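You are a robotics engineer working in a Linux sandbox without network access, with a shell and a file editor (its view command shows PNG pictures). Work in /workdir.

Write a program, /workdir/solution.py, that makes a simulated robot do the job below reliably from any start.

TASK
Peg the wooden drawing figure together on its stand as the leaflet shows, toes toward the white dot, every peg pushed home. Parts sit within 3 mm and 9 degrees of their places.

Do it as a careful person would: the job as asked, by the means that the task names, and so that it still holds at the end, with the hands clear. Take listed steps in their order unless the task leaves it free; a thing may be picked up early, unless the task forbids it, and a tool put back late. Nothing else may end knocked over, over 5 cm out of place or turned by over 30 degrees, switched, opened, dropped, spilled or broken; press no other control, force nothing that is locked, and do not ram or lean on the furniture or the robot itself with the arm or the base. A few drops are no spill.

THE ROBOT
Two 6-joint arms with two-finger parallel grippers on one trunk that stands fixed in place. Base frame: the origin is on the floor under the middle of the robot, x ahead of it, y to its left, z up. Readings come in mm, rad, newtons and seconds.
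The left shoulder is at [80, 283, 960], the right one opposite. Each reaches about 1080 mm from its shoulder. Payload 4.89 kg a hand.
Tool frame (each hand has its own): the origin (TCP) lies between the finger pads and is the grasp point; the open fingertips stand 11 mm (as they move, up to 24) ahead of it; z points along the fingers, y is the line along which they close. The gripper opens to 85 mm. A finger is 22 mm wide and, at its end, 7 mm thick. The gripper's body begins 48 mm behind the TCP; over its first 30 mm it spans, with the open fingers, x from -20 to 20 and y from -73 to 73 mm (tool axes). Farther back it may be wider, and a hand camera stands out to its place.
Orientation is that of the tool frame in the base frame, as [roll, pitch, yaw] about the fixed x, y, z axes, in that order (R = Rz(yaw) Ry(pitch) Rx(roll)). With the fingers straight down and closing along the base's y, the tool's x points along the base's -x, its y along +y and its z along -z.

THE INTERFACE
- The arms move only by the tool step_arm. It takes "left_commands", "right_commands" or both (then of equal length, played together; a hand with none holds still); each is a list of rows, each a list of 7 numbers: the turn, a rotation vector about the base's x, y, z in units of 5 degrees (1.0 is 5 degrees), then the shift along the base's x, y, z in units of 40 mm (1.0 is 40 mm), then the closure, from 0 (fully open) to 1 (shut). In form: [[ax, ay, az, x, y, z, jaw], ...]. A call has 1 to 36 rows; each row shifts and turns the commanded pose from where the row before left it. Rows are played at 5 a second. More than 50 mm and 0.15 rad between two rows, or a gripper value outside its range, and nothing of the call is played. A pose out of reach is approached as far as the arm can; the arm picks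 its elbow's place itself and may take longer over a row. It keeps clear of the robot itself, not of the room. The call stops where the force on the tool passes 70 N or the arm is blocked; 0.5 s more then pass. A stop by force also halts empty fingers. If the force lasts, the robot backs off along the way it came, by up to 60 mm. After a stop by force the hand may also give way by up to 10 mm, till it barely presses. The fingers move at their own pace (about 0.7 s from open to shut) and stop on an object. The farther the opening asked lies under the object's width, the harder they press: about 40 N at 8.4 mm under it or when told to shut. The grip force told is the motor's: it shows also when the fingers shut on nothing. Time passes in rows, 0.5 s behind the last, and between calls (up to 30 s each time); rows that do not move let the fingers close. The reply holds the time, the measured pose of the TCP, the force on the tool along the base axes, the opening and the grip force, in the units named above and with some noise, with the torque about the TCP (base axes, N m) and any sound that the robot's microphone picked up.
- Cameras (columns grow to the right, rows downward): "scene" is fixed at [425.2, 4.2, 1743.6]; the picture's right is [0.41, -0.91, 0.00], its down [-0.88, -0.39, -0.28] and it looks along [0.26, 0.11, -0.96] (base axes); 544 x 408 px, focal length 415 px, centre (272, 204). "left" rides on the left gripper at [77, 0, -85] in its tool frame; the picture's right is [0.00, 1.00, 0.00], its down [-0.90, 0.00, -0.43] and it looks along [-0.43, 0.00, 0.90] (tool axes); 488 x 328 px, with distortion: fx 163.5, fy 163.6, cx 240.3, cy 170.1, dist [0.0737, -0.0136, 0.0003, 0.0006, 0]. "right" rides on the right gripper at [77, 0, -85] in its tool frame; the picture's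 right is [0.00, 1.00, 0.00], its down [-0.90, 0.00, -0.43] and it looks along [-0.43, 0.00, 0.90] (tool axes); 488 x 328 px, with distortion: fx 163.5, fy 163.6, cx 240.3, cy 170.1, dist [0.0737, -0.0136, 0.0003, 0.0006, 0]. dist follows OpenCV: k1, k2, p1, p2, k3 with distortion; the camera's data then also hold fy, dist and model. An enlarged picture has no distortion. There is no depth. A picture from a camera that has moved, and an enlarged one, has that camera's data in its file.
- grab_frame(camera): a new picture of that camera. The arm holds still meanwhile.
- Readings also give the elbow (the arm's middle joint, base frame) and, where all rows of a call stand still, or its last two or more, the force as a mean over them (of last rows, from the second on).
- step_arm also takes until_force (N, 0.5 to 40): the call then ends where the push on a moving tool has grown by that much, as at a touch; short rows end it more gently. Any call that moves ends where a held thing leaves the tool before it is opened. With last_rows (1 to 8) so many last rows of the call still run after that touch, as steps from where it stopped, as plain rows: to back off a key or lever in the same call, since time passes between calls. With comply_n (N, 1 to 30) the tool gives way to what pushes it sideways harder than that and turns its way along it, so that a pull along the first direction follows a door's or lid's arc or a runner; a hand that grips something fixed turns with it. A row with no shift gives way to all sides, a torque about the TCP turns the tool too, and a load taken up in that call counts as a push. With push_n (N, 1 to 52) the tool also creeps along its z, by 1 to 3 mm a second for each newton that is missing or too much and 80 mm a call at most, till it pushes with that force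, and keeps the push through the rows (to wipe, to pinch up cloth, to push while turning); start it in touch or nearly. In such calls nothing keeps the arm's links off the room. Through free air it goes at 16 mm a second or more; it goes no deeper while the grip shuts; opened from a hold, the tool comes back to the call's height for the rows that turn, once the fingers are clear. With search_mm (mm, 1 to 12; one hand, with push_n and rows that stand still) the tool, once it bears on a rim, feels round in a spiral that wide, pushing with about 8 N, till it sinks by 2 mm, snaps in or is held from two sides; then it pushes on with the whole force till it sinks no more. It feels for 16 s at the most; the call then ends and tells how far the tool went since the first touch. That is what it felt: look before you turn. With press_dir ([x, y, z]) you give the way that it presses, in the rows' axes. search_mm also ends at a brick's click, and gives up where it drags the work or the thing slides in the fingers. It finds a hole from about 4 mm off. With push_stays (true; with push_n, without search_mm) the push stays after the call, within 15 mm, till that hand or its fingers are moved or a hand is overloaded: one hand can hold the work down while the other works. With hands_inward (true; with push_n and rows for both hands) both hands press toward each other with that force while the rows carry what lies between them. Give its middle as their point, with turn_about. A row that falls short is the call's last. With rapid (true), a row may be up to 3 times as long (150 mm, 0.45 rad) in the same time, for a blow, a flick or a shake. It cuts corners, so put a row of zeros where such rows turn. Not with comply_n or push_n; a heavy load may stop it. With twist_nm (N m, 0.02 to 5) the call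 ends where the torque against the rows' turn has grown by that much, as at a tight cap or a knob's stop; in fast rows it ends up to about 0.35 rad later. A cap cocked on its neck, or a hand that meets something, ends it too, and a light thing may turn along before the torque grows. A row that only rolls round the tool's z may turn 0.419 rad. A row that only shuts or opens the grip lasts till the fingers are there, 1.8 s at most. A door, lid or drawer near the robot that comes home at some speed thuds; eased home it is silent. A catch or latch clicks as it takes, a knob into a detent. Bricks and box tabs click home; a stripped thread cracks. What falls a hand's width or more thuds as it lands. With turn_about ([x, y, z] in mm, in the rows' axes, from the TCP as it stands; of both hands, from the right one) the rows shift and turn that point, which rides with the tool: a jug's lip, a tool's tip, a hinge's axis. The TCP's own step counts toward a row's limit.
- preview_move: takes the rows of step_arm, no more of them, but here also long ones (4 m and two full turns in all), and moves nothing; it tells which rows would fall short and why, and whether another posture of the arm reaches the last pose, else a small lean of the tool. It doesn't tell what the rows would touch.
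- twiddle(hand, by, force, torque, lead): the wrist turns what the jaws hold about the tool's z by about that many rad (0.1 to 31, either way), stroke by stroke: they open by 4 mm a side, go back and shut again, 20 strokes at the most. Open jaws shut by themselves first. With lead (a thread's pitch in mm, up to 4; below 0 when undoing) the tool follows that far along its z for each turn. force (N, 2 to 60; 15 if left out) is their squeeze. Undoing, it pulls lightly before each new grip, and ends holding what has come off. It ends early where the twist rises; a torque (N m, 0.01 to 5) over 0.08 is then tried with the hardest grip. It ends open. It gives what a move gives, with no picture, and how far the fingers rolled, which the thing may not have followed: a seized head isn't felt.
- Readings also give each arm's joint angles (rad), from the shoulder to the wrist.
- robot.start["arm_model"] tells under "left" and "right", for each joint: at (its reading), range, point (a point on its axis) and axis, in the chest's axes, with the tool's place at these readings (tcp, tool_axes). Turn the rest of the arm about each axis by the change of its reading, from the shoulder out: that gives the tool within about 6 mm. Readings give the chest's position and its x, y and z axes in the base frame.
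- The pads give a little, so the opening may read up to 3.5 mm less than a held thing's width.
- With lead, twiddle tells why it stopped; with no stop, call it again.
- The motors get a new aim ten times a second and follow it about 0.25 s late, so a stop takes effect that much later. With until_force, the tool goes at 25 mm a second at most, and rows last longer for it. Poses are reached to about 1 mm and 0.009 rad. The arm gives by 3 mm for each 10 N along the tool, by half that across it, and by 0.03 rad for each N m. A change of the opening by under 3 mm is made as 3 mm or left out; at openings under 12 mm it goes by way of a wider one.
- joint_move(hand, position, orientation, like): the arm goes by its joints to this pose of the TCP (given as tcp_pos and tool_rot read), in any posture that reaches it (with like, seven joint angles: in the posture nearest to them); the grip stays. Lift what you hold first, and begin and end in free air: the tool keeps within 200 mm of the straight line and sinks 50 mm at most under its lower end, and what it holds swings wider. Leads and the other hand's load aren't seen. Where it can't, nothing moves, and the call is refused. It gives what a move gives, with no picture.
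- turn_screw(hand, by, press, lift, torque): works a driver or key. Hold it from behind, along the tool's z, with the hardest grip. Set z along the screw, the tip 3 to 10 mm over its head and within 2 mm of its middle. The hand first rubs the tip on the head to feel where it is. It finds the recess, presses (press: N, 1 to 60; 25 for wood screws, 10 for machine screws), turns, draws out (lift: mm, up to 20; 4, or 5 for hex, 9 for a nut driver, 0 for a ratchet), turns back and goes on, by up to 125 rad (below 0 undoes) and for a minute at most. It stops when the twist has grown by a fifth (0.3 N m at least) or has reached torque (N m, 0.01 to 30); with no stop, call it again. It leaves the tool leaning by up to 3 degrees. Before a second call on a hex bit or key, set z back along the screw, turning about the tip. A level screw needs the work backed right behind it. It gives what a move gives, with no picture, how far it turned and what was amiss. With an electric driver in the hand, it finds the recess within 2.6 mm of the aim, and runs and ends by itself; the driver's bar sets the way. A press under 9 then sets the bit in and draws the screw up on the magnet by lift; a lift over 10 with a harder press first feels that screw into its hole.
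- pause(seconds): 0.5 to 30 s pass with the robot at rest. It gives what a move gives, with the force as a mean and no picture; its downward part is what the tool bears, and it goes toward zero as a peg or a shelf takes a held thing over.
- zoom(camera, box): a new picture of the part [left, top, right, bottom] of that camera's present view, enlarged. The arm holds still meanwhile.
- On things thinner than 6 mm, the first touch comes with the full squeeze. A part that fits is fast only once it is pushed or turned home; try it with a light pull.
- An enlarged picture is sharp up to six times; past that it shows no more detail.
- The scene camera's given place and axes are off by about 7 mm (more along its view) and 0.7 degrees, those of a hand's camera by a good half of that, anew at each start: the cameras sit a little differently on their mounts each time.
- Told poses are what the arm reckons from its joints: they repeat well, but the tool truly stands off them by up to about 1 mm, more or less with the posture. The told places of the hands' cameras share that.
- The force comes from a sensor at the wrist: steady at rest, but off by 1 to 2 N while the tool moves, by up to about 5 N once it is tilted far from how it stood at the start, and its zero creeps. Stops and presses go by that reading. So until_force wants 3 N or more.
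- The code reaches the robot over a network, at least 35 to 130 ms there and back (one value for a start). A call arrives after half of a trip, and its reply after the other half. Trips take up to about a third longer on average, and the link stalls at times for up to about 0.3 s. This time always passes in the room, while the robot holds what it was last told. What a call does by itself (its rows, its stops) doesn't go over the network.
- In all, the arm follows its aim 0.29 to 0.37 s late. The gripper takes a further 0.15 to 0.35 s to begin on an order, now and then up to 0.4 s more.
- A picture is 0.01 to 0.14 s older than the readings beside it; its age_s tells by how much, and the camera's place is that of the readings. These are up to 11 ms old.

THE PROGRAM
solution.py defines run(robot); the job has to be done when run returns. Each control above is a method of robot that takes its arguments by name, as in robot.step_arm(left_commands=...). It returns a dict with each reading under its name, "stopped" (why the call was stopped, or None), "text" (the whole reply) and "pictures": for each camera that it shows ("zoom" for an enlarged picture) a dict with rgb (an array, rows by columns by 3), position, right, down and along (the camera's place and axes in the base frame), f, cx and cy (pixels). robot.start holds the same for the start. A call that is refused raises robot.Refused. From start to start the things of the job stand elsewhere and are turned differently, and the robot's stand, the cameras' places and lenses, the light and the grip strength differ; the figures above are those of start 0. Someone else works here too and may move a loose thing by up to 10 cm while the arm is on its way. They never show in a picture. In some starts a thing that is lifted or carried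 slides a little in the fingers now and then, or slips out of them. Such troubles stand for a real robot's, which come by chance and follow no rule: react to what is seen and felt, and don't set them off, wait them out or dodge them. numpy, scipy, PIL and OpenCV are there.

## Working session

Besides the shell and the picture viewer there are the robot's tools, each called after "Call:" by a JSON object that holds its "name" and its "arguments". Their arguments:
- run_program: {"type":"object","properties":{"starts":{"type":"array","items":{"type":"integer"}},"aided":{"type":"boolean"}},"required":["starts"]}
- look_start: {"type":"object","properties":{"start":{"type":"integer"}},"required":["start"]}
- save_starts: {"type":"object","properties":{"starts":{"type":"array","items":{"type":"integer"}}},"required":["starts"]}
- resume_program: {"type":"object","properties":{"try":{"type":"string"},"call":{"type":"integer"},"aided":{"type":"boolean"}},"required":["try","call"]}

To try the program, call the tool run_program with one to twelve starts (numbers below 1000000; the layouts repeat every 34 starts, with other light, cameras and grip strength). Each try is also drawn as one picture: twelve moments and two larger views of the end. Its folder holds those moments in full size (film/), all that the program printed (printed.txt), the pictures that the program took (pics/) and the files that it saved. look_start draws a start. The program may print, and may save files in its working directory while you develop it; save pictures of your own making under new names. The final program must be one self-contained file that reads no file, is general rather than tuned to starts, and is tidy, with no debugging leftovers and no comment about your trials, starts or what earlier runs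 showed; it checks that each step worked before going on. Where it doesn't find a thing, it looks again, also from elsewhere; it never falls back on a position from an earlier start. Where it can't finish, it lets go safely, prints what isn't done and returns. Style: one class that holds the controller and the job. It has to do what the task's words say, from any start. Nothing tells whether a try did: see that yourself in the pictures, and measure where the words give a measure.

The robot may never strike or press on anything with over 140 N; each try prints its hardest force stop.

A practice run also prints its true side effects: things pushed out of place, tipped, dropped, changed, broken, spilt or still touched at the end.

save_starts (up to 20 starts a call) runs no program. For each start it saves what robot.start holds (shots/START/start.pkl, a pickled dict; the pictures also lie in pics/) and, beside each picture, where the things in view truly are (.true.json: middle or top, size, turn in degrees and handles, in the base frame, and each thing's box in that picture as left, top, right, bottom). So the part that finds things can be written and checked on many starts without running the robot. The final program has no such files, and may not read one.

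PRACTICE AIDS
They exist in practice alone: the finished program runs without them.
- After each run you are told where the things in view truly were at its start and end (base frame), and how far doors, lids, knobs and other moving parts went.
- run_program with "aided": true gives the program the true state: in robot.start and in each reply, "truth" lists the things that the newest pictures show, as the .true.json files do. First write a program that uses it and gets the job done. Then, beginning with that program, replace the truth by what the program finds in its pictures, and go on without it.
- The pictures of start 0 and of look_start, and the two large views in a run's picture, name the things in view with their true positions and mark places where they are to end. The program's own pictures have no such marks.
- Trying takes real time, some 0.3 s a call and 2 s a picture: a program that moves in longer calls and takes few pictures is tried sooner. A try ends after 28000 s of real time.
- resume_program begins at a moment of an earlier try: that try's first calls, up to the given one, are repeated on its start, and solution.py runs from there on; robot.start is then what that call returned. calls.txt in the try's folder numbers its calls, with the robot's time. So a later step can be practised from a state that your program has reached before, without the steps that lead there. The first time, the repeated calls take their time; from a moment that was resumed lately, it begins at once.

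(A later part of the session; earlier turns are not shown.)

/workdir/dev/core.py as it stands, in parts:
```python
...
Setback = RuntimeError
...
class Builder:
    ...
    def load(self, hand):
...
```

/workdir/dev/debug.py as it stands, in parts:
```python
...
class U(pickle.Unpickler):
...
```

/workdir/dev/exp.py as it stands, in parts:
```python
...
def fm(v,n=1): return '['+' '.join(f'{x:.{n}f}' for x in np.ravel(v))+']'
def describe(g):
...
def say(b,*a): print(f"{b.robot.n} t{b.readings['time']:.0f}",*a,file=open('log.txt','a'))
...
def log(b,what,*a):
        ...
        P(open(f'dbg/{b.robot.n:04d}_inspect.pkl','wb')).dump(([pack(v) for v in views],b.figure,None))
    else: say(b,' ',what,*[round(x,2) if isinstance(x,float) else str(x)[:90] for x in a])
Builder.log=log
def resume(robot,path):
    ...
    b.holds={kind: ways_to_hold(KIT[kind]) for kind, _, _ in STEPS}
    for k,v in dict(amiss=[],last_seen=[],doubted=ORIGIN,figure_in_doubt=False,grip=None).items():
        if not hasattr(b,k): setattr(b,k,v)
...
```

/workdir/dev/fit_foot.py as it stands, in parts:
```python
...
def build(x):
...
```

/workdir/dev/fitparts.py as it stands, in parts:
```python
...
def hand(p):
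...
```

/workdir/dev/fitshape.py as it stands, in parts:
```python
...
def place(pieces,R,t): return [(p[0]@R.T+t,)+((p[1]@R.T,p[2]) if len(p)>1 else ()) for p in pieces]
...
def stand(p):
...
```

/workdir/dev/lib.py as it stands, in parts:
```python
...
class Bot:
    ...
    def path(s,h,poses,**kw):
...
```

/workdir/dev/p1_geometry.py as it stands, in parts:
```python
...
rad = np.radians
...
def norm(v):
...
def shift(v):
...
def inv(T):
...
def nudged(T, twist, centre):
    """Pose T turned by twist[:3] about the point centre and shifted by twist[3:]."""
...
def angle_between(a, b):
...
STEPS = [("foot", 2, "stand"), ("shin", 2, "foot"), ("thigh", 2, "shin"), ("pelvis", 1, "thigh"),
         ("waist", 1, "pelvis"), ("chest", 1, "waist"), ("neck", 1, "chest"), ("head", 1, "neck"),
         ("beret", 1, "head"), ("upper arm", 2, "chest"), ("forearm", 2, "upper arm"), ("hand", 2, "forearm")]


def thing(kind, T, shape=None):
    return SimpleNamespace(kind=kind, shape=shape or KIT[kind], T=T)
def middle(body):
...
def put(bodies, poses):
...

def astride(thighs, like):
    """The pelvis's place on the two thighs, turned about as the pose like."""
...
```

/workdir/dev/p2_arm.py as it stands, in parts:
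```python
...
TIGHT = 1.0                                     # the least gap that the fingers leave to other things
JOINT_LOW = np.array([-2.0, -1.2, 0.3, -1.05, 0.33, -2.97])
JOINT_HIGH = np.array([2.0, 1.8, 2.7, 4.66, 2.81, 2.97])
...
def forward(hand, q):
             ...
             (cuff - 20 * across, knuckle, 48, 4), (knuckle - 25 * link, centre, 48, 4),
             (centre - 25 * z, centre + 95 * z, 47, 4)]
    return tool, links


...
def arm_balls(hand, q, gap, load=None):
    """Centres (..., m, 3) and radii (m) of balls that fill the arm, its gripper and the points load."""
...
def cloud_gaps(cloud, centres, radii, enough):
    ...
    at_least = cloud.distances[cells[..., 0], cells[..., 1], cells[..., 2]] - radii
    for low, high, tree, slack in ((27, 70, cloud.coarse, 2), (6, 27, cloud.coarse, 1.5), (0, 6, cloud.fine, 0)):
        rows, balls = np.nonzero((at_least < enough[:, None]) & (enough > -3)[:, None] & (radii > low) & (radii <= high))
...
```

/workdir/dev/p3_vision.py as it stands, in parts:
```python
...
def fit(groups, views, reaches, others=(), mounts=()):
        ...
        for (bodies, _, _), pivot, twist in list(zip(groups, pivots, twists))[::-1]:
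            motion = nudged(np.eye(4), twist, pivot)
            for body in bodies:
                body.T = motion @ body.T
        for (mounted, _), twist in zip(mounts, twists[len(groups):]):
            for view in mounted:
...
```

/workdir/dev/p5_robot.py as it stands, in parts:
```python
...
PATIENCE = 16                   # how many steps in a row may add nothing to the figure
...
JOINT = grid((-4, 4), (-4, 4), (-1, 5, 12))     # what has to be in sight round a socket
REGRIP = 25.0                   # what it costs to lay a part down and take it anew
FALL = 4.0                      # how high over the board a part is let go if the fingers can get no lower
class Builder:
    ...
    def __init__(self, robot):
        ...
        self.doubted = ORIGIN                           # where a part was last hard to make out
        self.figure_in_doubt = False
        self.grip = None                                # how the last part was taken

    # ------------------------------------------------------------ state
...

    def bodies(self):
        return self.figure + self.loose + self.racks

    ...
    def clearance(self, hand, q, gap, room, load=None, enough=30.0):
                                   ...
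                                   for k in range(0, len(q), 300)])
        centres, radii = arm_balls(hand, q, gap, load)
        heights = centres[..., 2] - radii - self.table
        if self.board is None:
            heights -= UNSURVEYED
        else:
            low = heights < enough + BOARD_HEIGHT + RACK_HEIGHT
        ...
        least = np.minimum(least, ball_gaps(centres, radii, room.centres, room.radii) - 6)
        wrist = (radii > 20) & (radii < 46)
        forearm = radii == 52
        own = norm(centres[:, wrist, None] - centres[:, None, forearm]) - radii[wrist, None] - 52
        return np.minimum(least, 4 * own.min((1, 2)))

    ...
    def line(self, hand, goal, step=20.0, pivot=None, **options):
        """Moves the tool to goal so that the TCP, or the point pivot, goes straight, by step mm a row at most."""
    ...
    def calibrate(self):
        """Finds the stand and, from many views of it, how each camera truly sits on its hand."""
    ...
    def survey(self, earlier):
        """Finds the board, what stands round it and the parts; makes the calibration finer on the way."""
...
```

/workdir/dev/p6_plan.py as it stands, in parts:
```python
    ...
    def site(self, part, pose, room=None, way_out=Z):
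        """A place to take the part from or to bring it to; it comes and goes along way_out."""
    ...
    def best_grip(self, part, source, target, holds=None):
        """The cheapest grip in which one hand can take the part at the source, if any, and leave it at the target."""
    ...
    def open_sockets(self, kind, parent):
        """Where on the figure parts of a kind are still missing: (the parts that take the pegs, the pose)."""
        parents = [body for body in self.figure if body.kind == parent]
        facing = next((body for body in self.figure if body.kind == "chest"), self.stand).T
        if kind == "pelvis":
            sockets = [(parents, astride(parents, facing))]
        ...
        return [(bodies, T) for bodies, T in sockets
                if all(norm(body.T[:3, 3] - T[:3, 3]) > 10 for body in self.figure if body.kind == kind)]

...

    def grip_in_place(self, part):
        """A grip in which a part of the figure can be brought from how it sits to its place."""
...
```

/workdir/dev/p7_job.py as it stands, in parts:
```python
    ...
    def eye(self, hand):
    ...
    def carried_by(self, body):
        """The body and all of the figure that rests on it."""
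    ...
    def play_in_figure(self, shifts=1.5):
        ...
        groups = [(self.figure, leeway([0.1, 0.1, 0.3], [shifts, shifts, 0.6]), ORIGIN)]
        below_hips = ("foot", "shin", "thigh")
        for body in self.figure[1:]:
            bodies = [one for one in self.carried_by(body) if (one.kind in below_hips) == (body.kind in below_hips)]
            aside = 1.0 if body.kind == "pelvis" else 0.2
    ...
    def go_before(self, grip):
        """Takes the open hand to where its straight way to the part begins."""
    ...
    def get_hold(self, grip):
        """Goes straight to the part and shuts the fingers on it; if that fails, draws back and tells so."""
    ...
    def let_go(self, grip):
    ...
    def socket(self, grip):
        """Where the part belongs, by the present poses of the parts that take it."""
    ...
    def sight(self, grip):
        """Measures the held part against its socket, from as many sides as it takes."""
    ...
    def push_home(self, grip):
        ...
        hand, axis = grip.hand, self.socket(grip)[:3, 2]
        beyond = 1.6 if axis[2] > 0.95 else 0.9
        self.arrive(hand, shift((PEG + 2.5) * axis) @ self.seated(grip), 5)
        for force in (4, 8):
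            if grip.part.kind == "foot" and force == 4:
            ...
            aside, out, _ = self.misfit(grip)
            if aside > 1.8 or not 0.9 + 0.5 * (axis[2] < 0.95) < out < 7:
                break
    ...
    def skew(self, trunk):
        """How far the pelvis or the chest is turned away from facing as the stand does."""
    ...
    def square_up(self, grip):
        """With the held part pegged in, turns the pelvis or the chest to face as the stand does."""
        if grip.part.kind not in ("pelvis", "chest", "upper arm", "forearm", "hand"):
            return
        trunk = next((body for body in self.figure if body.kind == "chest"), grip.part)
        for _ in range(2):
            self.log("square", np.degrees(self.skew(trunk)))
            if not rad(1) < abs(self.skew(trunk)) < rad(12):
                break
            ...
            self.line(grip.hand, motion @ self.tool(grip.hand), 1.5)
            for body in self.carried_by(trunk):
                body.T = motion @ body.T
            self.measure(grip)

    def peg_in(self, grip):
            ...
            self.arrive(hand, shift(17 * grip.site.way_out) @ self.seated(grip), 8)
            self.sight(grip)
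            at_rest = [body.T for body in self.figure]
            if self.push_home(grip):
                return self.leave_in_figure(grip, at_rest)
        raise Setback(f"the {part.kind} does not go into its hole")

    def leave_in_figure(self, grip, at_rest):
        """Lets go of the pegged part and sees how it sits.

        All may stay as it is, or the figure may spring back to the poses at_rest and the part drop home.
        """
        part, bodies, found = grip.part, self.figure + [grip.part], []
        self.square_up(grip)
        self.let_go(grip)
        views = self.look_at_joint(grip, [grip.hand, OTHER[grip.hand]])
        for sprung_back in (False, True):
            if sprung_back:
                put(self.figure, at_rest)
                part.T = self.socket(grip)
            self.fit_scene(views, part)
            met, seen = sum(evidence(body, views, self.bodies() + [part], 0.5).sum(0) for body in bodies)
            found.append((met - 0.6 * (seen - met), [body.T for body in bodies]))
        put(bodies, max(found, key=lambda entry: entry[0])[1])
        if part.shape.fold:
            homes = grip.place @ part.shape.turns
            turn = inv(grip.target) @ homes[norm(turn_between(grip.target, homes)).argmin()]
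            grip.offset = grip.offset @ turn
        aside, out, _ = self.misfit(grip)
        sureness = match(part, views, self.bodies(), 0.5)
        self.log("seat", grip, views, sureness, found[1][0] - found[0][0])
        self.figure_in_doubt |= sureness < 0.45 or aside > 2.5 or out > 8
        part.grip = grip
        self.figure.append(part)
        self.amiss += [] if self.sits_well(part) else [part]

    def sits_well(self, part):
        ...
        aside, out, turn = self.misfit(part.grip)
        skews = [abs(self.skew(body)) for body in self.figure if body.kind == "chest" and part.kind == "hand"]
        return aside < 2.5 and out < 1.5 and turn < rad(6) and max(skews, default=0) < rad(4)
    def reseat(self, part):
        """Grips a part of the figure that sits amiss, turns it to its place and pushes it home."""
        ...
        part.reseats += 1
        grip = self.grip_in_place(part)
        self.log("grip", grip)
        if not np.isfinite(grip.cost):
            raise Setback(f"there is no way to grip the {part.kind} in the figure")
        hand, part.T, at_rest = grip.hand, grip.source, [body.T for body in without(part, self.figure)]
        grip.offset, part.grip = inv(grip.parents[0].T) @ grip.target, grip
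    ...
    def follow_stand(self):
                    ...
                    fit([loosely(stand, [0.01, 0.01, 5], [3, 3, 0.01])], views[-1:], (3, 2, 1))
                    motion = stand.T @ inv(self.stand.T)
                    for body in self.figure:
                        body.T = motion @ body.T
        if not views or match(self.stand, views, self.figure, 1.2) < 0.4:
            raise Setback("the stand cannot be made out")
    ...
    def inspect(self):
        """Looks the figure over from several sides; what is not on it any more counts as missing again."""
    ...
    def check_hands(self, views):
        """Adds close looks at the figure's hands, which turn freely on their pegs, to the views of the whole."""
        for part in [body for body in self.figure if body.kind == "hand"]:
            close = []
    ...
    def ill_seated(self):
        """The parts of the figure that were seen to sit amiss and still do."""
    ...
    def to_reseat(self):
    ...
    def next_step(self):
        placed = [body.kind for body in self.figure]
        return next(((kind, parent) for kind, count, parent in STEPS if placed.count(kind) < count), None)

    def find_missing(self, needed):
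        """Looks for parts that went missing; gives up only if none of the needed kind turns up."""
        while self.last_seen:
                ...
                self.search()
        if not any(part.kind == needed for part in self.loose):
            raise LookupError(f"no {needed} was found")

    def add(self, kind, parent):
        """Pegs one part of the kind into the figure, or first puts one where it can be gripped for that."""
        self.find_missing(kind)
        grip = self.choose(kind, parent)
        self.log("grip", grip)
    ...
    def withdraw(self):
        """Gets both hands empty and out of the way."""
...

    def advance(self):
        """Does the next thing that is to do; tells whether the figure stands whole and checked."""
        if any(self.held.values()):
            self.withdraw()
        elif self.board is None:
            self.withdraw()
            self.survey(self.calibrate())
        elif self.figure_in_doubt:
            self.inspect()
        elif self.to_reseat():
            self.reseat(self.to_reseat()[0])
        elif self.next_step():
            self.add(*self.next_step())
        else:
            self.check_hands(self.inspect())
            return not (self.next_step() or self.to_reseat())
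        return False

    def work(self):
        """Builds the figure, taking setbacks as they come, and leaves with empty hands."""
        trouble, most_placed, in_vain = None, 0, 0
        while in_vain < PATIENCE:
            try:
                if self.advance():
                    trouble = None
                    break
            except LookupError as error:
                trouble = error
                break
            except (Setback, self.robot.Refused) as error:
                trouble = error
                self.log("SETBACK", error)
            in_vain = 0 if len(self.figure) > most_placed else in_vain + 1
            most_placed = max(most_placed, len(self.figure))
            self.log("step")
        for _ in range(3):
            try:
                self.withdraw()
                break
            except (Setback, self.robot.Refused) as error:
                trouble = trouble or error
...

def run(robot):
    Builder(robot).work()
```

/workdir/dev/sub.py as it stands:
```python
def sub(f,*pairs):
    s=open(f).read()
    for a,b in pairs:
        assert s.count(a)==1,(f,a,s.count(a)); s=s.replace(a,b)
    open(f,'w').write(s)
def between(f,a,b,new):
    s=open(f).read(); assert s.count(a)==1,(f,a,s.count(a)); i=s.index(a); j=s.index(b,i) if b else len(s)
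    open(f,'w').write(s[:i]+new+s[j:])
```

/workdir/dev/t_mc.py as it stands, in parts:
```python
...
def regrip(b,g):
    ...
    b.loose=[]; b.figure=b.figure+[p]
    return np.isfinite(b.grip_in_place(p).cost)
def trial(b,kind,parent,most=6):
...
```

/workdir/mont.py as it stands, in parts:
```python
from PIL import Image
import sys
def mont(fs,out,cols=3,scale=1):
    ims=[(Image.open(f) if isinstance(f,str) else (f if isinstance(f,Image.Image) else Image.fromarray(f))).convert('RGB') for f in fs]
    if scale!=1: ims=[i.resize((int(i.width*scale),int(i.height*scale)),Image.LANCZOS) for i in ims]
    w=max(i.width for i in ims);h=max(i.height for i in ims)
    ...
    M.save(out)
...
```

View /workdir/v.png

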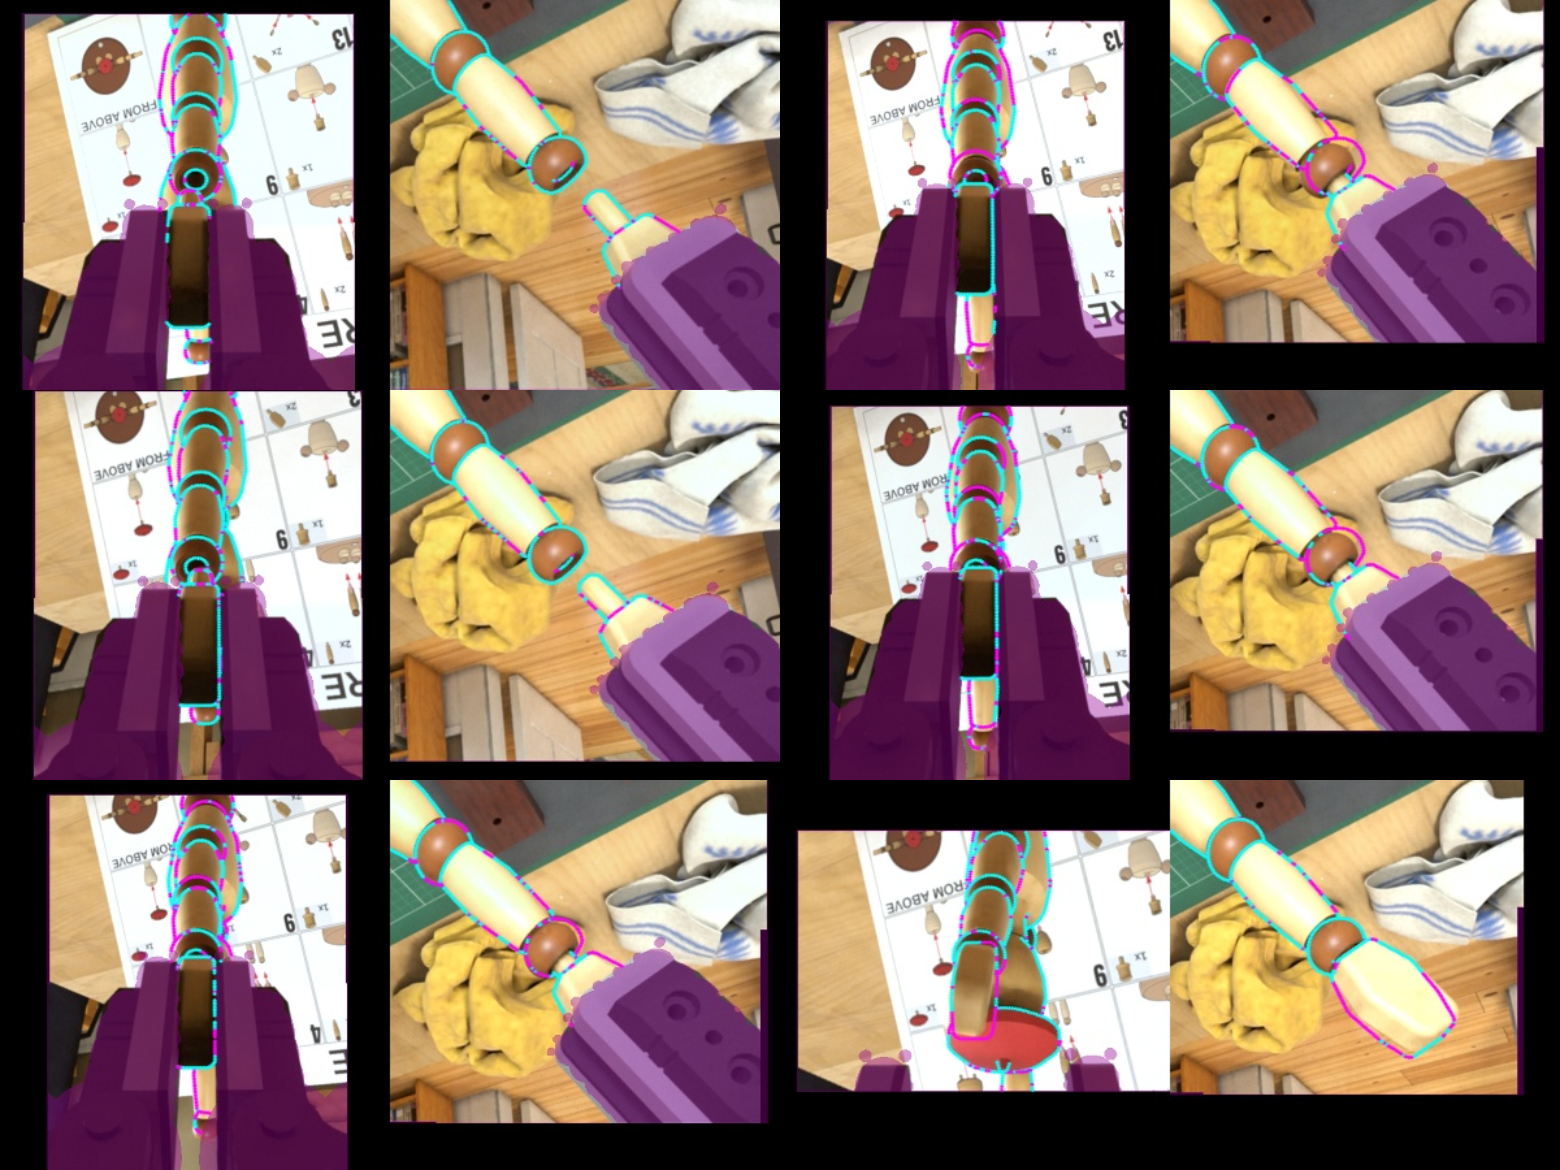

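```bash
cd /workdir; cat dev/moves.py | head -40; for s in 5 19 12 10 47 52; do python dev/moves.py 026_start$s | cut -c1-170 | head -24; done
```

```text
"""unintended movements in an aided run"""
import sys,re,numpy as np
for run in sys.argv[1:]:
    d=f'/workdir/runs/{run}'; print('==',run)
    spans=[]
    for l in open(d+'/log.txt'):
        m=re.match(r'(\d+) t\d+ (GRIP|DETOUR) ([a-z ]+) at',l)
        if m: spans.append((int(m[1]),m[3]))
    calls={int(l.split()[0]):l.strip() for l in open(d+'/calls.log')}
    for l in open(d+'/truth.log'):
        m=re.match(r'(\d+) (.*) (\[.*\]) -> (\[.*\]) tilt (\S+)',l)
        if not m: continue
        n=int(m[1]); a,b=np.array(eval(m[3])),np.array(eval(m[4])); kinds=[k for s,k in spans if s<n][-1:]
        if kinds and kinds[0] in m[2]: continue
        if np.linalg.norm(a-b)>4.5: print(n,m[2],a.astype(int),b.astype(int),'tilt',m[5],'| busy with',kinds,calls.get(n,'zoom')[len(m[1]):][:50])
== 026_start5
374 red beret [682  94 749] [691  18 748] tilt 39 | busy with ['shin']  step_arm {'left_commands': 13} 504.4 [702.6, 29.1
== 026_start19
== 026_start12
363 wooden neck [805 185 750] [753 205 745] tilt 94 | busy with ['shin']  step_arm {'right_commands': 3} 478.4 [777.2, 172.
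364 wooden neck [753 205 745] [724 216 745] tilt 94 | busy with ['shin']  pause {'seconds': 0.5} 479.6 None
== 026_start10
== 026_start47
== 026_start52
190 wooden head [681 -18 758] [699  28 749] tilt 66 | busy with ['foot']  step_arm {'left_commands': 20} 214.5 [687.7, -79.
191 wooden head [699  28 749] [710  54 749] tilt 74 | busy with ['foot']  step_arm {'left_commands': 1} 215.5 [687.5, -79.6
268 wooden head [710  54 749] [712  59 749] tilt 76 | busy with ['foot']  step_arm {'left_commands': 5} 309.2 [700.9, 43.0,
272 wooden head [712  59 749] [714  68 749] tilt 73 | busy with ['foot']  step_arm {'left_commands': 1} 314.2 [701.8, 43.6,
```

```bash
cd /workdir; grep -B4 -A4 " miss " runs/026_start5/log.txt | cut -c1-150; awk '$1>=728 && $1<=739' runs/026_start5/calls.log | cut -c1-220; grep -E "^7[23][0-9] " runs/026_start5/truth.log; echo; for r in runs/02[456]_start*; do awk '/GRIP/{k=$4; first=1} /depth/&&first&&(k=="upper"||k=="forearm"||k=="hand"){gsub(/[][]/,""); printf "%s:%s ", substr(k,1,1), $9; first=0}' $r/log.txt; echo; done
```

```text
715 t922   square -0.44
724 t927   seat [0.4 0.0 -0.3 0.1 -0.1 0.1] 0.75 -4.05
724 t927 GRIP neck at[705 -10 754] t0>0 l15/w13/d5/x0=1.7
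732 t945   look 0.88 [0.0 -0.0 0.0 0.1 -0.2 0.1]
736 t950   miss stopped in row 9 (left hand): the force on the tool changed by as much as was asked; the c 29.1 13.04
738 t953   SETBACK the left hand did not get hold of the neck
800 t998 GRIP neck at[705 -10 754] t0>0 l15/w13/d5/x-7=1.9
805 t1010   look 0.90 [0.0 0.1 -0.0 0.1 -0.2 0.0]
817 t1029   held 0.77 [-0.1 -0.0 0.0 0.1 0.0 -0.1] gap 12.9
728 step_arm {'left_commands': 8} 940.9 [722.5, -10.5, 938.6] [1.1, -0.7, 0.3] 29.1 [3.141, -0.269, 3.06] None
729 step_arm {'left_commands': 3} 943.0 [722.7, -8.6, 827.8] [1.6, -0.7, -0.4] 29.1 [3.141, -0.262, 3.061] None
730 step_arm {'left_commands': 1} 943.8 [722.6, -8.7, 827.8] [1.4, -0.7, -0.3] 29.1 [3.141, -0.262, 3.061] None
731 pause {'seconds': 0.5} 944.9 None
733 step_arm {'left_commands': 1} 945.8 [723.0, -12.0, 826.5] [1.3, -0.3, -0.3] 29.1 [3.141, -0.264, 3.061] None
734 step_arm {'left_commands': 1} 946.6 [723.4, -10.9, 827.5] [0.9, -0.6, -0.9] 29.1 [-3.14, -0.271, 3.051] None
735 step_arm {'left_commands': 1} 947.5 [723.0, -12.0, 826.6] [0.2, -0.5, 0.0] 29.1 [-3.141, -0.263, 3.061] None
736 step_arm {'left_commands': 9, 'until_force': 5} 950.3 [711.0, -10.8, 783.9] [1.2, -0.8, 0.1] 29.1 [-3.141, -0.263, 3.061] stopped in row 9 (left hand): the force on the tool changed by as much as was asked; the comma
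737 step_arm {'left_commands': 1} 951.5 [710.9, -10.8, 783.9] [1.2, -0.7, -0.5] 33.9 [-3.141, -0.263, 3.061] None
738 step_arm {'left_commands': 6} 953.4 [722.5, -11.0, 826.7] [1.2, -0.4, -0.8] 33.9 [-3.14, -0.27, 3.061] None
739 step_arm {'left_commands': 4} 955.4 [712.1, -19.5, 984.4] [0.9, -0.7, -0.4] 33.9 [-3.14, -0.268, 3.061] None



u:0.5 u:-0.3 f:0.1 f:0.5 h:-0.2 h:-0.2 

u:0.2 u:0.2 f:0.2 f:0.2 h:-0.1 h:-0.0 
u:0.1 u:0.1 f:-0.0 f:0.1 h:-0.2 h:0.1 
u:0.1 u:0.2 f:0.3 f:0.2 h:-0.2 h:0.3 
u:0.2 u:-0.0 f:0.3 f:0.4 h:-0.0 h:0.2 

u:0.1 u:-0.0 f:0.0 f:-0.2 h:-0.4 h:-0.0 
u:0.1 u:0.1 f:0.2 f:0.2 h:-0.2 h:-0.2 
u:0.1 u:0.2 f:0.3 f:0.3 h:0.0 h:0.3 
u:0.1 u:-0.2 f:0.4 f:0.3 h:0.1 h:-0.2 
u:0.1 u:0.2 f:0.2 f:1.1 h:-0.3 h:0.3 
u:0.3 u:0.0 f:0.0 f:0.2 h:-0.2 
u:0.1 u:0.1 f:0.0 f:-0.1 h:0.1 h:0.1 

u:-0.1 u:0.3 f:0.2 f:0.0 h:-0.1 h:-0.1 
u:0.2 u:0.1 f:0.3 f:0.5 h:-0.0 h:-0.0 h:-0.1 
u:0.1 u:0.1 f:0.0 f:0.3 h:0.1 h:0.2 
u:0.1 u:-0.0 f:0.1 f:0.3 h:2.8 h:-0.3 
u:0.1 u:0.2 f:0.4 f:0.3 h:-0.1 h:-0.2 h:0.1 
u:0.1 u:0.2 f:0.3 f:0.9 h:-0.1 h:-0.1 
u:0.1 u:0.5 f:0.2 f:0.2 h:-0.1 h:-0.1 awk: fatal: cannot open file `runs/025_start5/log.txt' for reading: No such file or directory
```

```bash
cd /workdir; for x in "5 370 377" "12 358 366" "52 186 192"; do set -- $x; echo == $1; awk -v a=$2 -v b=$3 '$1>=a && $1<=b' runs/026_start$1/calls.log | cut -c1-150; awk -v a=$2 -v b=$3 '$1>=a && $1<=b' runs/026_start$1/truth.log;  awk -v a=$2 -v b=$3 '$1>=a-12 && $1<=b' runs/026_start$1/log.txt | cut -c1-130; done
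```

```text
== 5
370 step_arm {'right_commands': 1} 495.3 [815.6, 61.3, 833.4] [-0.2, -0.4, 0.0] 15.1 [-3.12, -0.255, -0.754] None
373 step_arm {'left_commands': 12} 501.2 [307.0, 236.4, 929.0] [0.5, -0.6, -0.7] 48.7 [-2.681, 0.141, 1.637] None
374 step_arm {'left_commands': 13} 504.4 [702.6, 29.1, 801.2] [0.7, -0.4, -0.5] 48.7 [2.476, 0.089, 0.949] None
375 pause {'seconds': 0.5} 505.5 None
374 red beret [682.0, 94.0, 749.0] -> [691.0, 18.0, 748.0] tilt 39 yaw 36.0
367 t492   held 0.80 [0.7 -0.1 0.1 0.4 0.3 0.2] gap 15.1
== 12
358 step_arm {'left_commands': 4} 466.5 [860.0, 85.0, 835.2] [0.6, -0.5, 0.7] 15.3 [3.129, -0.004, 0.384] None
361 step_arm {'right_commands': 20} 475.6 [704.3, 84.4, 826.4] [1.5, 0.9, -0.1] 85.3 [-2.695, 0.028, -1.545] None
362 step_arm {'right_commands': 3} 477.0 [718.3, 172.3, 879.3] [2.4, 1.0, 0.0] 85.3 [-2.477, 0.092, -1.464] None
363 step_arm {'right_commands': 3} 478.4 [777.2, 172.4, 796.5] [1.7, 1.2, -0.5] 85.3 [-2.47, 0.087, -1.472] None
364 pause {'seconds': 0.5} 479.6 None
358 wooden shin [861.0, 86.0, 845.0] -> [861.0, 86.0, 818.0] tilt 0 yaw 121.0
363 wooden neck [805.0, 185.0, 750.0] -> [753.0, 205.0, 745.0] tilt 94 yaw 67.0
364 wooden neck [753.0, 205.0, 745.0] -> [724.0, 216.0, 745.0] tilt 94 yaw 67.0
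357 t465   held 0.71 [-0.6 -0.2 0.0 0.2 -0.3 -0.1] gap 15.3
== 52
188 step_arm {'right_commands': 10} 208.2 [499.8, -507.9, 1127.5] [-0.7, 0.1, 0.0] 85.0 [3.136, 0.0, -3.138] None
189 step_arm {'left_commands': 1} 209.7 [500.1, 508.2, 1126.7] [0.1, 0.0, 0.7] 49.3 [3.141, 0.004, 3.136] None
190 step_arm {'left_commands': 20} 214.5 [687.7, -79.5, 824.2] [0.8, -0.7, 1.0] 49.3 [3.126, 0.248, 2.594] None
191 step_arm {'left_commands': 1} 215.5 [687.5, -79.6, 824.1] [0.3, -0.3, 1.1] 49.3 [3.128, 0.248, 2.594] None
192 pause {'seconds': 0.5} 216.5 None
190 wooden head [681.0, -18.0, 758.0] -> [699.0, 28.0, 749.0] tilt 66 yaw 176.0
191 wooden head [699.0, 28.0, 749.0] -> [710.0, 54.0, 749.0] tilt 74 yaw 179.0
187 t175 GRIP foot at[705 -85 753] t1>0 l15/w33/d6/x-0=3.1
```

```bash
cd /workdir/dev; cp p7_job.py p7_job.bak026; python - <<'E'
from sub import *
sub('p2_arm.py',
('''             (centre - 25 * z, centre + 95 * z, 47, 4)]''','''             (centre - 25 * z, centre, 48, 2), (centre + 25 * z, centre + 95 * z, 47, 3)]'''),
('((27, 70, cloud.coarse, 2)','((27, 90, cloud.coarse, 2)'),
('''JOINT_LOW =''','''BERTH = 15.0                                    # what the arm's housings leave on top of that
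JOINT_LOW ='''))
sub('p5_robot.py',
('''        centres, radii = arm_balls(hand, q, gap, load)
        heights = centres''','''        centres, radii = arm_balls(hand, q, gap, load)
        wrist, forearm = (radii > 20) & (radii < 46), radii == 52
        own = norm(centres[:, wrist, None] - centres[:, None, forearm]) - radii[wrist, None] - 52
        radii = radii + BERTH * (radii > 47)
        heights = centres'''),
('''        wrist = (radii > 20) & (radii < 46)
        forearm = radii == 52
        own = norm(centres[:, wrist, None] - centres[:, None, forearm]) - radii[wrist, None] - 52
        return''','''        return'''),
('''        self.figure_in_doubt = False
''','''        self.figure_in_doubt = False
        self.straightenings = 0
'''))
between('p6_plan.py','    def grip_in_place',None,'''    def grip_in_place(self, part, place):
        """A grip in which a part of the figure can be brought from how it sits to the place."""
        source, target = (self.site(part, pose, way_out=place[:3, 2]) for pose in (part.T, place))
        grips = []
        for turn in part.shape.turns:
            source.poses, target.poses = part.T @ turn[None], place @ turn[None]
            grips.append(self.best_grip(part, source, target))
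        grip = min(grips, key=lambda one: one.cost)
        if not np.isfinite(grip.cost):
            raise Setback(f"there is no way to grip the {part.kind} in the figure")
        grip.parents, grip.place = part.grip.parents, place
        return grip
''')
sub('t_mc.py',("    return np.isfinite(b.grip_in_place(p).cost)","    try: b.grip_in_place(p,b.socket(g)); return True\n    except Setback: return False"))
E
grep -n "LIFT" p6_plan.py; python - <<'E'
import sys; sys.path.insert(0,'/workdir/dev')
import os; os.system('sh /workdir/dev/build.sh')
from t_mc import *
b=resume(None,'/workdir/runs/026_start41/ck_1172.pkl')
for p in b.figure:
    if p.kind in('pelvis','waist','chest','neck','head','beret'):
        t=time.time()
        try: print(describe(b.grip_in_place(p,shift([5,8,0])@p.T)),f'{time.time()-t:.1f}s')
        except Setback as e: print(e)
E
```

```text
14:        stages = [(0, 0, PLAY), (0, 0, 0), (BACK_OFF, 0, PLAY), (0, LIFT, 0), (12, 0, PLAY), (28, 0, PLAY), (0, 10, 0)]
pelvis at[838 150 905] t0>0 r75/w45/d11/x7=2.9 0.4s
there is no way to grip the waist in the figure
there is no way to grip the chest in the figure
there is no way to grip the neck in the figure
there is no way to grip the head in the figure
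beret at[838 150 1033] t0>0 r45/w35/d18/x-0=1.3 1.7s
```

```bash
cd /workdir/dev; python - <<'E'
from exp import *
import glob
for s in (5,19,12,10,41,47,52):
    row=[]
    for f in sorted(glob.glob(f'../runs/026_start{s}/ck_*.pkl'),key=lambda f:int(f.split('_')[-1][:-4])):
        d,n=U(open(f,'rb')).load()
        c=[p for p in d['figure'] if p.kind in('pelvis','waist','chest','neck','head','beret')]
        if c: row.append(np.degrees(angle_between(middle(c[-1])-d['stand'].T[:3,3],Z)))
    print(s,fm(row))
E
```

```text
5 [0.2 0.3 0.3 0.3 0.2 0.2 0.2 0.2 0.2 0.2 0.2 0.1 0.0]
19 [0.1 0.1 0.1 0.1 0.1 0.0 0.2 0.1 0.1 0.1 0.1 0.0]
12 [0.1 0.1 0.1 0.1 0.1 0.1 0.1 0.1 0.0 0.1 0.1 0.5 0.4 0.1]
10 [0.0 0.2 0.1 0.0 0.1 0.1 0.0 0.1 0.1 0.1 0.2 0.2 0.3]
41 [0.0 0.1 0.1 0.1 0.0 0.1 0.1 0.1 0.0 0.1 0.0 0.1 0.9 2.9 3.6]
47 [0.1 0.0 0.1 0.1 0.1 0.1 0.1 0.1 0.1 0.1 0.1 0.1 0.2]
52 [0.1 0.0 0.2 0.1 0.1 0.1 0.1 0.1 0.1 0.1 0.0 0.1 0.0 0.0]
```

```bash
cd /workdir/dev; python - <<'E'
from sub import *
sub('p1_geometry.py',('''def astride(''','''def move(bodies, motion):
    put(bodies, [motion @ body.T for body in bodies])


def astride('''),
('''("hand", 2, "forearm")]
''','''("hand", 2, "forearm")]
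LEG_PARTS = ("foot", "shin", "thigh")
ARM_PARTS = ("upper arm", "forearm", "hand")
'''))
sub('p3_vision.py',('''            motion = nudged(np.eye(4), twist, pivot)
            for body in bodies:
                body.T = motion @ body.T
''','''            move(bodies, nudged(np.eye(4), twist, pivot))
'''))
sub('p5_robot.py',('''REGRIP = ''','''UPRIGHT = rad(1.3)              # how far the figure may lean
REGRIP = '''),
('''    def bodies(self):
''','''    def pegged(self, *kinds):
        return [body for body in self.figure if body.kind in kinds]

    def bodies(self):
'''))
sub('p6_plan.py',('''        parents = [body for body in self.figure if body.kind == parent]
        facing = next((body for body in self.figure if body.kind == "chest"), self.stand).T
''','''        parents, facing = self.pegged(parent), self.pegged("stand", "chest")[-1].T
'''),
('''                if all(norm(body.T[:3, 3] - T[:3, 3]) > 10 for body in self.figure if body.kind == kind)]''','''                if all(norm(body.T[:3, 3] - T[:3, 3]) > 10 for body in self.pegged(kind))]'''))
sub('p7_job.py',
('''        below_hips = ("foot", "shin", "thigh")
''',''),
('(one.kind in below_hips) == (body.kind in below_hips)','(one.kind in LEG_PARTS) == (body.kind in LEG_PARTS)'),
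('''        beyond = 1.6 if axis[2] > 0.95 else 0.9
''','''        beyond, forces = (0.9, [4]) if grip.part.kind in ARM_PARTS else (1.6, [4, 8])
'''),
('for force in (4, 8):','for force in forces:'),
('not 0.9 + 0.5 * (axis[2] < 0.95) < out < 7','not 0.9 < out < 7'),
('''("pelvis", "chest", "upper arm", "forearm", "hand"):
            return
        trunk = next((body for body in self.figure if body.kind == "chest"), grip.part)
''','''("pelvis", "chest", *ARM_PARTS):
            return
        trunk = (self.pegged("chest") + [grip.part])[0]
'''),
('''            if not rad(1) < abs(self.skew(trunk)) < rad(12):''','''            if not rad(1) < abs(self.skew(trunk)) < rad(12) or self.lean() > UPRIGHT:'''),
('''            for body in self.carried_by(trunk):
                body.T = motion @ body.T
''','''            move(self.carried_by(trunk), motion)
'''),
('''            self.sight(grip)
            at_rest''','''            self.sight(grip)
            if self.needs_straightening():
                self.figure_in_doubt = True
                raise Setback("the figure leans")
            at_rest'''),
('''        self.figure_in_doubt |= sureness < 0.45 or aside > 2.5 or out > 8
''','''        self.figure_in_doubt |= sureness < 0.45 or aside > 2.5 or out > 8 or self.needs_straightening()
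'''),
('''for body in self.figure if body.kind == "chest" and part.kind == "hand"]''','''for body in self.pegged("chest") if part.kind == "hand"]'''),
('''        grip = self.grip_in_place(part)
        self.log("grip", grip)
        if not np.isfinite(grip.cost):
            raise Setback(f"there is no way to grip the {part.kind} in the figure")
''','''        grip = self.grip_in_place(part, self.socket(part.grip))
        self.log("grip", grip)
'''),
('''        self.leave_in_figure(grip, at_rest)

    # ----''','''        self.leave_in_figure(grip, at_rest)

    def lean(self):
        """By what angle the figure leans, once it is built up to the pelvis."""
        spine = self.pegged("pelvis", "waist", "chest", "neck", "head")
        return angle_between(middle(spine[-1]) - self.stand.T[:3, 3], Z) if spine else 0.0

    def needs_straightening(self):
        return self.lean() > UPRIGHT and self.straightenings < 4

    def straighten(self):
        """Grips the leaning figure by its pelvis and sets it upright."""
        self.log("STRAIGHTEN", np.degrees(self.lean()))
        self.straightenings += 1
        pelvis, leaning = self.pegged("pelvis")[0], [body.T for body in self.figure]
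        for body in self.figure[1:]:
            if body.kind not in ARM_PARTS:
                move(self.carried_by(body), self.socket(body.grip) @ inv(body.T))
        upright, place = [body.T for body in self.figure], pelvis.T
        put(self.figure, leaning)
        grip = self.grip_in_place(pelvis, place)
        self.log("grip", grip)
        pelvis.T, self.figure_in_doubt = grip.source, True
        self.go_before(grip)
        if self.get_hold(grip):
            self.line(grip.hand, grip.target @ inv(self.held[grip.hand][1]), 1)
            put(self.figure, upright)
            self.let_go(grip)
            pelvis.T = place

    # ----'''),
('''                    motion = stand.T @ inv(self.stand.T)
                    for body in self.figure:
                        body.T = motion @ body.T
''','''                    move(self.figure, stand.T @ inv(self.stand.T))
'''),
('for part in [body for body in self.figure if body.kind == "hand"]:','for part in self.pegged("hand"):'),
('''        placed = [body.kind for body in self.figure]
        return next(((kind, parent) for kind, count, parent in STEPS if placed.count(kind) < count), None)
''','''        return next(((kind, parent) for kind, count, parent in STEPS if len(self.pegged(kind)) < count), None)
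'''),
('''        """Looks for parts that went missing; gives up only if none of the needed kind turns up."""''','''        """Looks for parts that went missing; tells whether one of the needed kind is at hand."""'''),
('''        if not any(part.kind == needed for part in self.loose):
            raise LookupError(f"no {needed} was found")
''','''        return any(part.kind == needed for part in self.loose)
'''),
('''        self.find_missing(kind)
        grip = self.choose''','''        grip = self.choose'''),
)
between('p7_job.py','    def advance(self):','def run(robot)','''    def advance(self):
        """Does the next thing that is to do; tells whether nothing is left that can be done."""
        if any(self.held.values()):
            self.withdraw()
        elif self.board is None:
            self.withdraw()
            self.survey(self.calibrate())
        elif self.figure_in_doubt:
            self.inspect()
        elif self.needs_straightening():
            self.straighten()
        elif self.to_reseat():
            self.reseat(self.to_reseat()[0])
        elif self.next_step():
            kind, parent = self.next_step()
            if not self.find_missing(kind):
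                self.trouble = f"no {kind} was found"
                return True
            self.add(kind, parent)
        else:
            self.check_hands(self.inspect())
            self.checked = not (self.next_step() or self.needs_straightening() or self.to_reseat())
        return self.checked

    def attempt(self, action):
        """Returns what the action returns; if it goes wrong, tells why and returns False."""
        try:
            return action()
        except (Setback, self.robot.Refused, ValueError, LookupError) as error:
            self.trouble = str(error)
            self.log("SETBACK", error)
            print(f"Setback at {self.readings['time']:.0f} s: {error}.")
            return False

    def work(self):
        """Builds the figure, taking setbacks as they come, and leaves with empty hands."""
        most_placed, in_vain = 0, 0
        while in_vain < PATIENCE and not self.attempt(self.advance):
            in_vain = 0 if len(self.figure) > most_placed else in_vain + 1
            most_placed = max(most_placed, len(self.figure))
            self.log("step")
        clear = any(self.attempt(self.withdraw) is None for _ in range(3))
        left = [kind for kind, count, _ in STEPS for _ in range(count - len(self.pegged(kind)))]
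        left += [f"setting the {part.kind} right" for part in self.ill_seated()]
        left += [job for job, done in (("setting the figure upright", self.lean() < UPRIGHT),
                                       ("the last check", self.checked), ("withdrawing the hands", clear)) if not done]
        print(f"Not done: {', '.join(left)} ({self.trouble})." if left else "The figure stands whole on its stand.")


''')
sub('p5_robot.py',('''        self.straightenings = 0
''','''        self.straightenings = 0
        self.checked = False                            # whether the whole figure has passed the last check
        self.trouble = "no way was found"               # what went wrong last
'''))
sub('exp.py',("dict(amiss=[],","dict(straightenings=0,checked=False,trouble='',amiss=[],"),
("    else: say(b,' ',what","    elif what=='SETBACK':\n        import traceback; say(b,' ',what,type(a[0]).__name__,str(a[0])[:110])\n        if type(a[0]) is not Setback: traceback.print_exc(file=open('log.txt','a'))\n    else: say(b,' ',what"))
E
sh build.sh; (timeout 570 python t_mc.py 3 6 foot shin thigh pelvis waist chest > /tmp/a.txt 2>&1 &) ; timeout 570 python t_mc.py 3 6 neck head beret "upper arm" forearm hand > /tmp/b.txt 2>&1; cat /tmp/a.txt /tmp/b.txt
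```

```text
foot [0.99 0.09 0.06] steady d+ d+ d+ d+ dd+ d+ 17s
foot [-0.99 0.09 0.06] steady dd+ d+ d+ dd+ d+ d+ 19s
foot [0.40 -0.45 -0.80] wobbly xx! xx! xx! xx! xx! xx! 13s
foot [-0.40 -0.45 -0.80] wobbly xx! xx! xx! xx! xx! xx! 11s
foot [-0.00 -0.50 -0.87] steady d+ dd+ d+ d+ d+ d+ 19s
foot [0.00 1.00 0.02] steady + d+ d+ d+ d+ d+ 17s
foot [0.00 -0.00 1.00] steady + + + + + + 5s
foot [0.00 -0.76 0.65] steady + d+ + + + + 6s
foot [-0.00 -1.00 0.00] wobbly d+ d+ d+ d+ d+ d+ 17s
shin [0.00 1.00 0.08] steady + + + + + xx! 6s
shin [0.00 0.00 -1.00] steady d+ d+ d+ d+ d+ d+ 24s
shin [0.00 0.00 1.00] wobbly + + + + + + 2s
thigh [0.00 1.00 0.02] steady + + + + + + 2s
neck [0.00 1.00 -0.06] steady + d+ + d+ + + 6s
neck [0.00 0.00 -1.00] steady f+ f+ f+ f+ f+ f+ 20s
neck [0.00 0.00 1.00] wobbly + + + + + + 2s
head [0.00 0.96 0.29] steady + + + + + + 1s
head [0.00 0.00 -1.00] steady xx! d+ d+ d+ d+ d+ 17s
head [0.00 0.73 -0.68] wobbly + + + + + + 1s
head [0.00 0.00 1.00] wobbly + + + + + + 2s
beret [0.00 0.36 -0.93] steady xx! + + + + d+ 6s
beret [0.00 0.00 -1.00] wobbly d+ d+ d+ d+ + d+ 16s
beret [0.00 0.65 0.76] steady + + + + + + 1s
beret [0.00 0.00 1.00] wobbly + + + + + + 1s
beret [0.00 1.00 -0.00] wobbly + + + + + + 1s
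upper arm [0.00 1.00 -0.04] steady + + d+ + d+ + 16s
upper arm [0.00 0.00 -1.00] steady + d+ d+ d+ d+ d+ 23s
upper arm [0.00 0.00 1.00] wobbly + + + + + + 3s
forearm [0.00 1.00 -0.02] steady + + + + + + 3s
forearm [0.00 0.00 -1.00] steady + d+ + + + d+ 13s
forearm [0.00 0.00 1.00] wobbly + + + + + + 3s
hand [0.00 1.00 -0.00] steady + + + + + + 2s
hand [0.99 0.00 -0.11] steady xx! + T + + + 9s
hand [0.97 0.00 0.25] wobbly + + + + + + 3s
hand [0.00 0.00 -1.00] steady + T + T T + 5s
hand [0.00 -0.00 1.00] wobbly + + + + + + 2s
```

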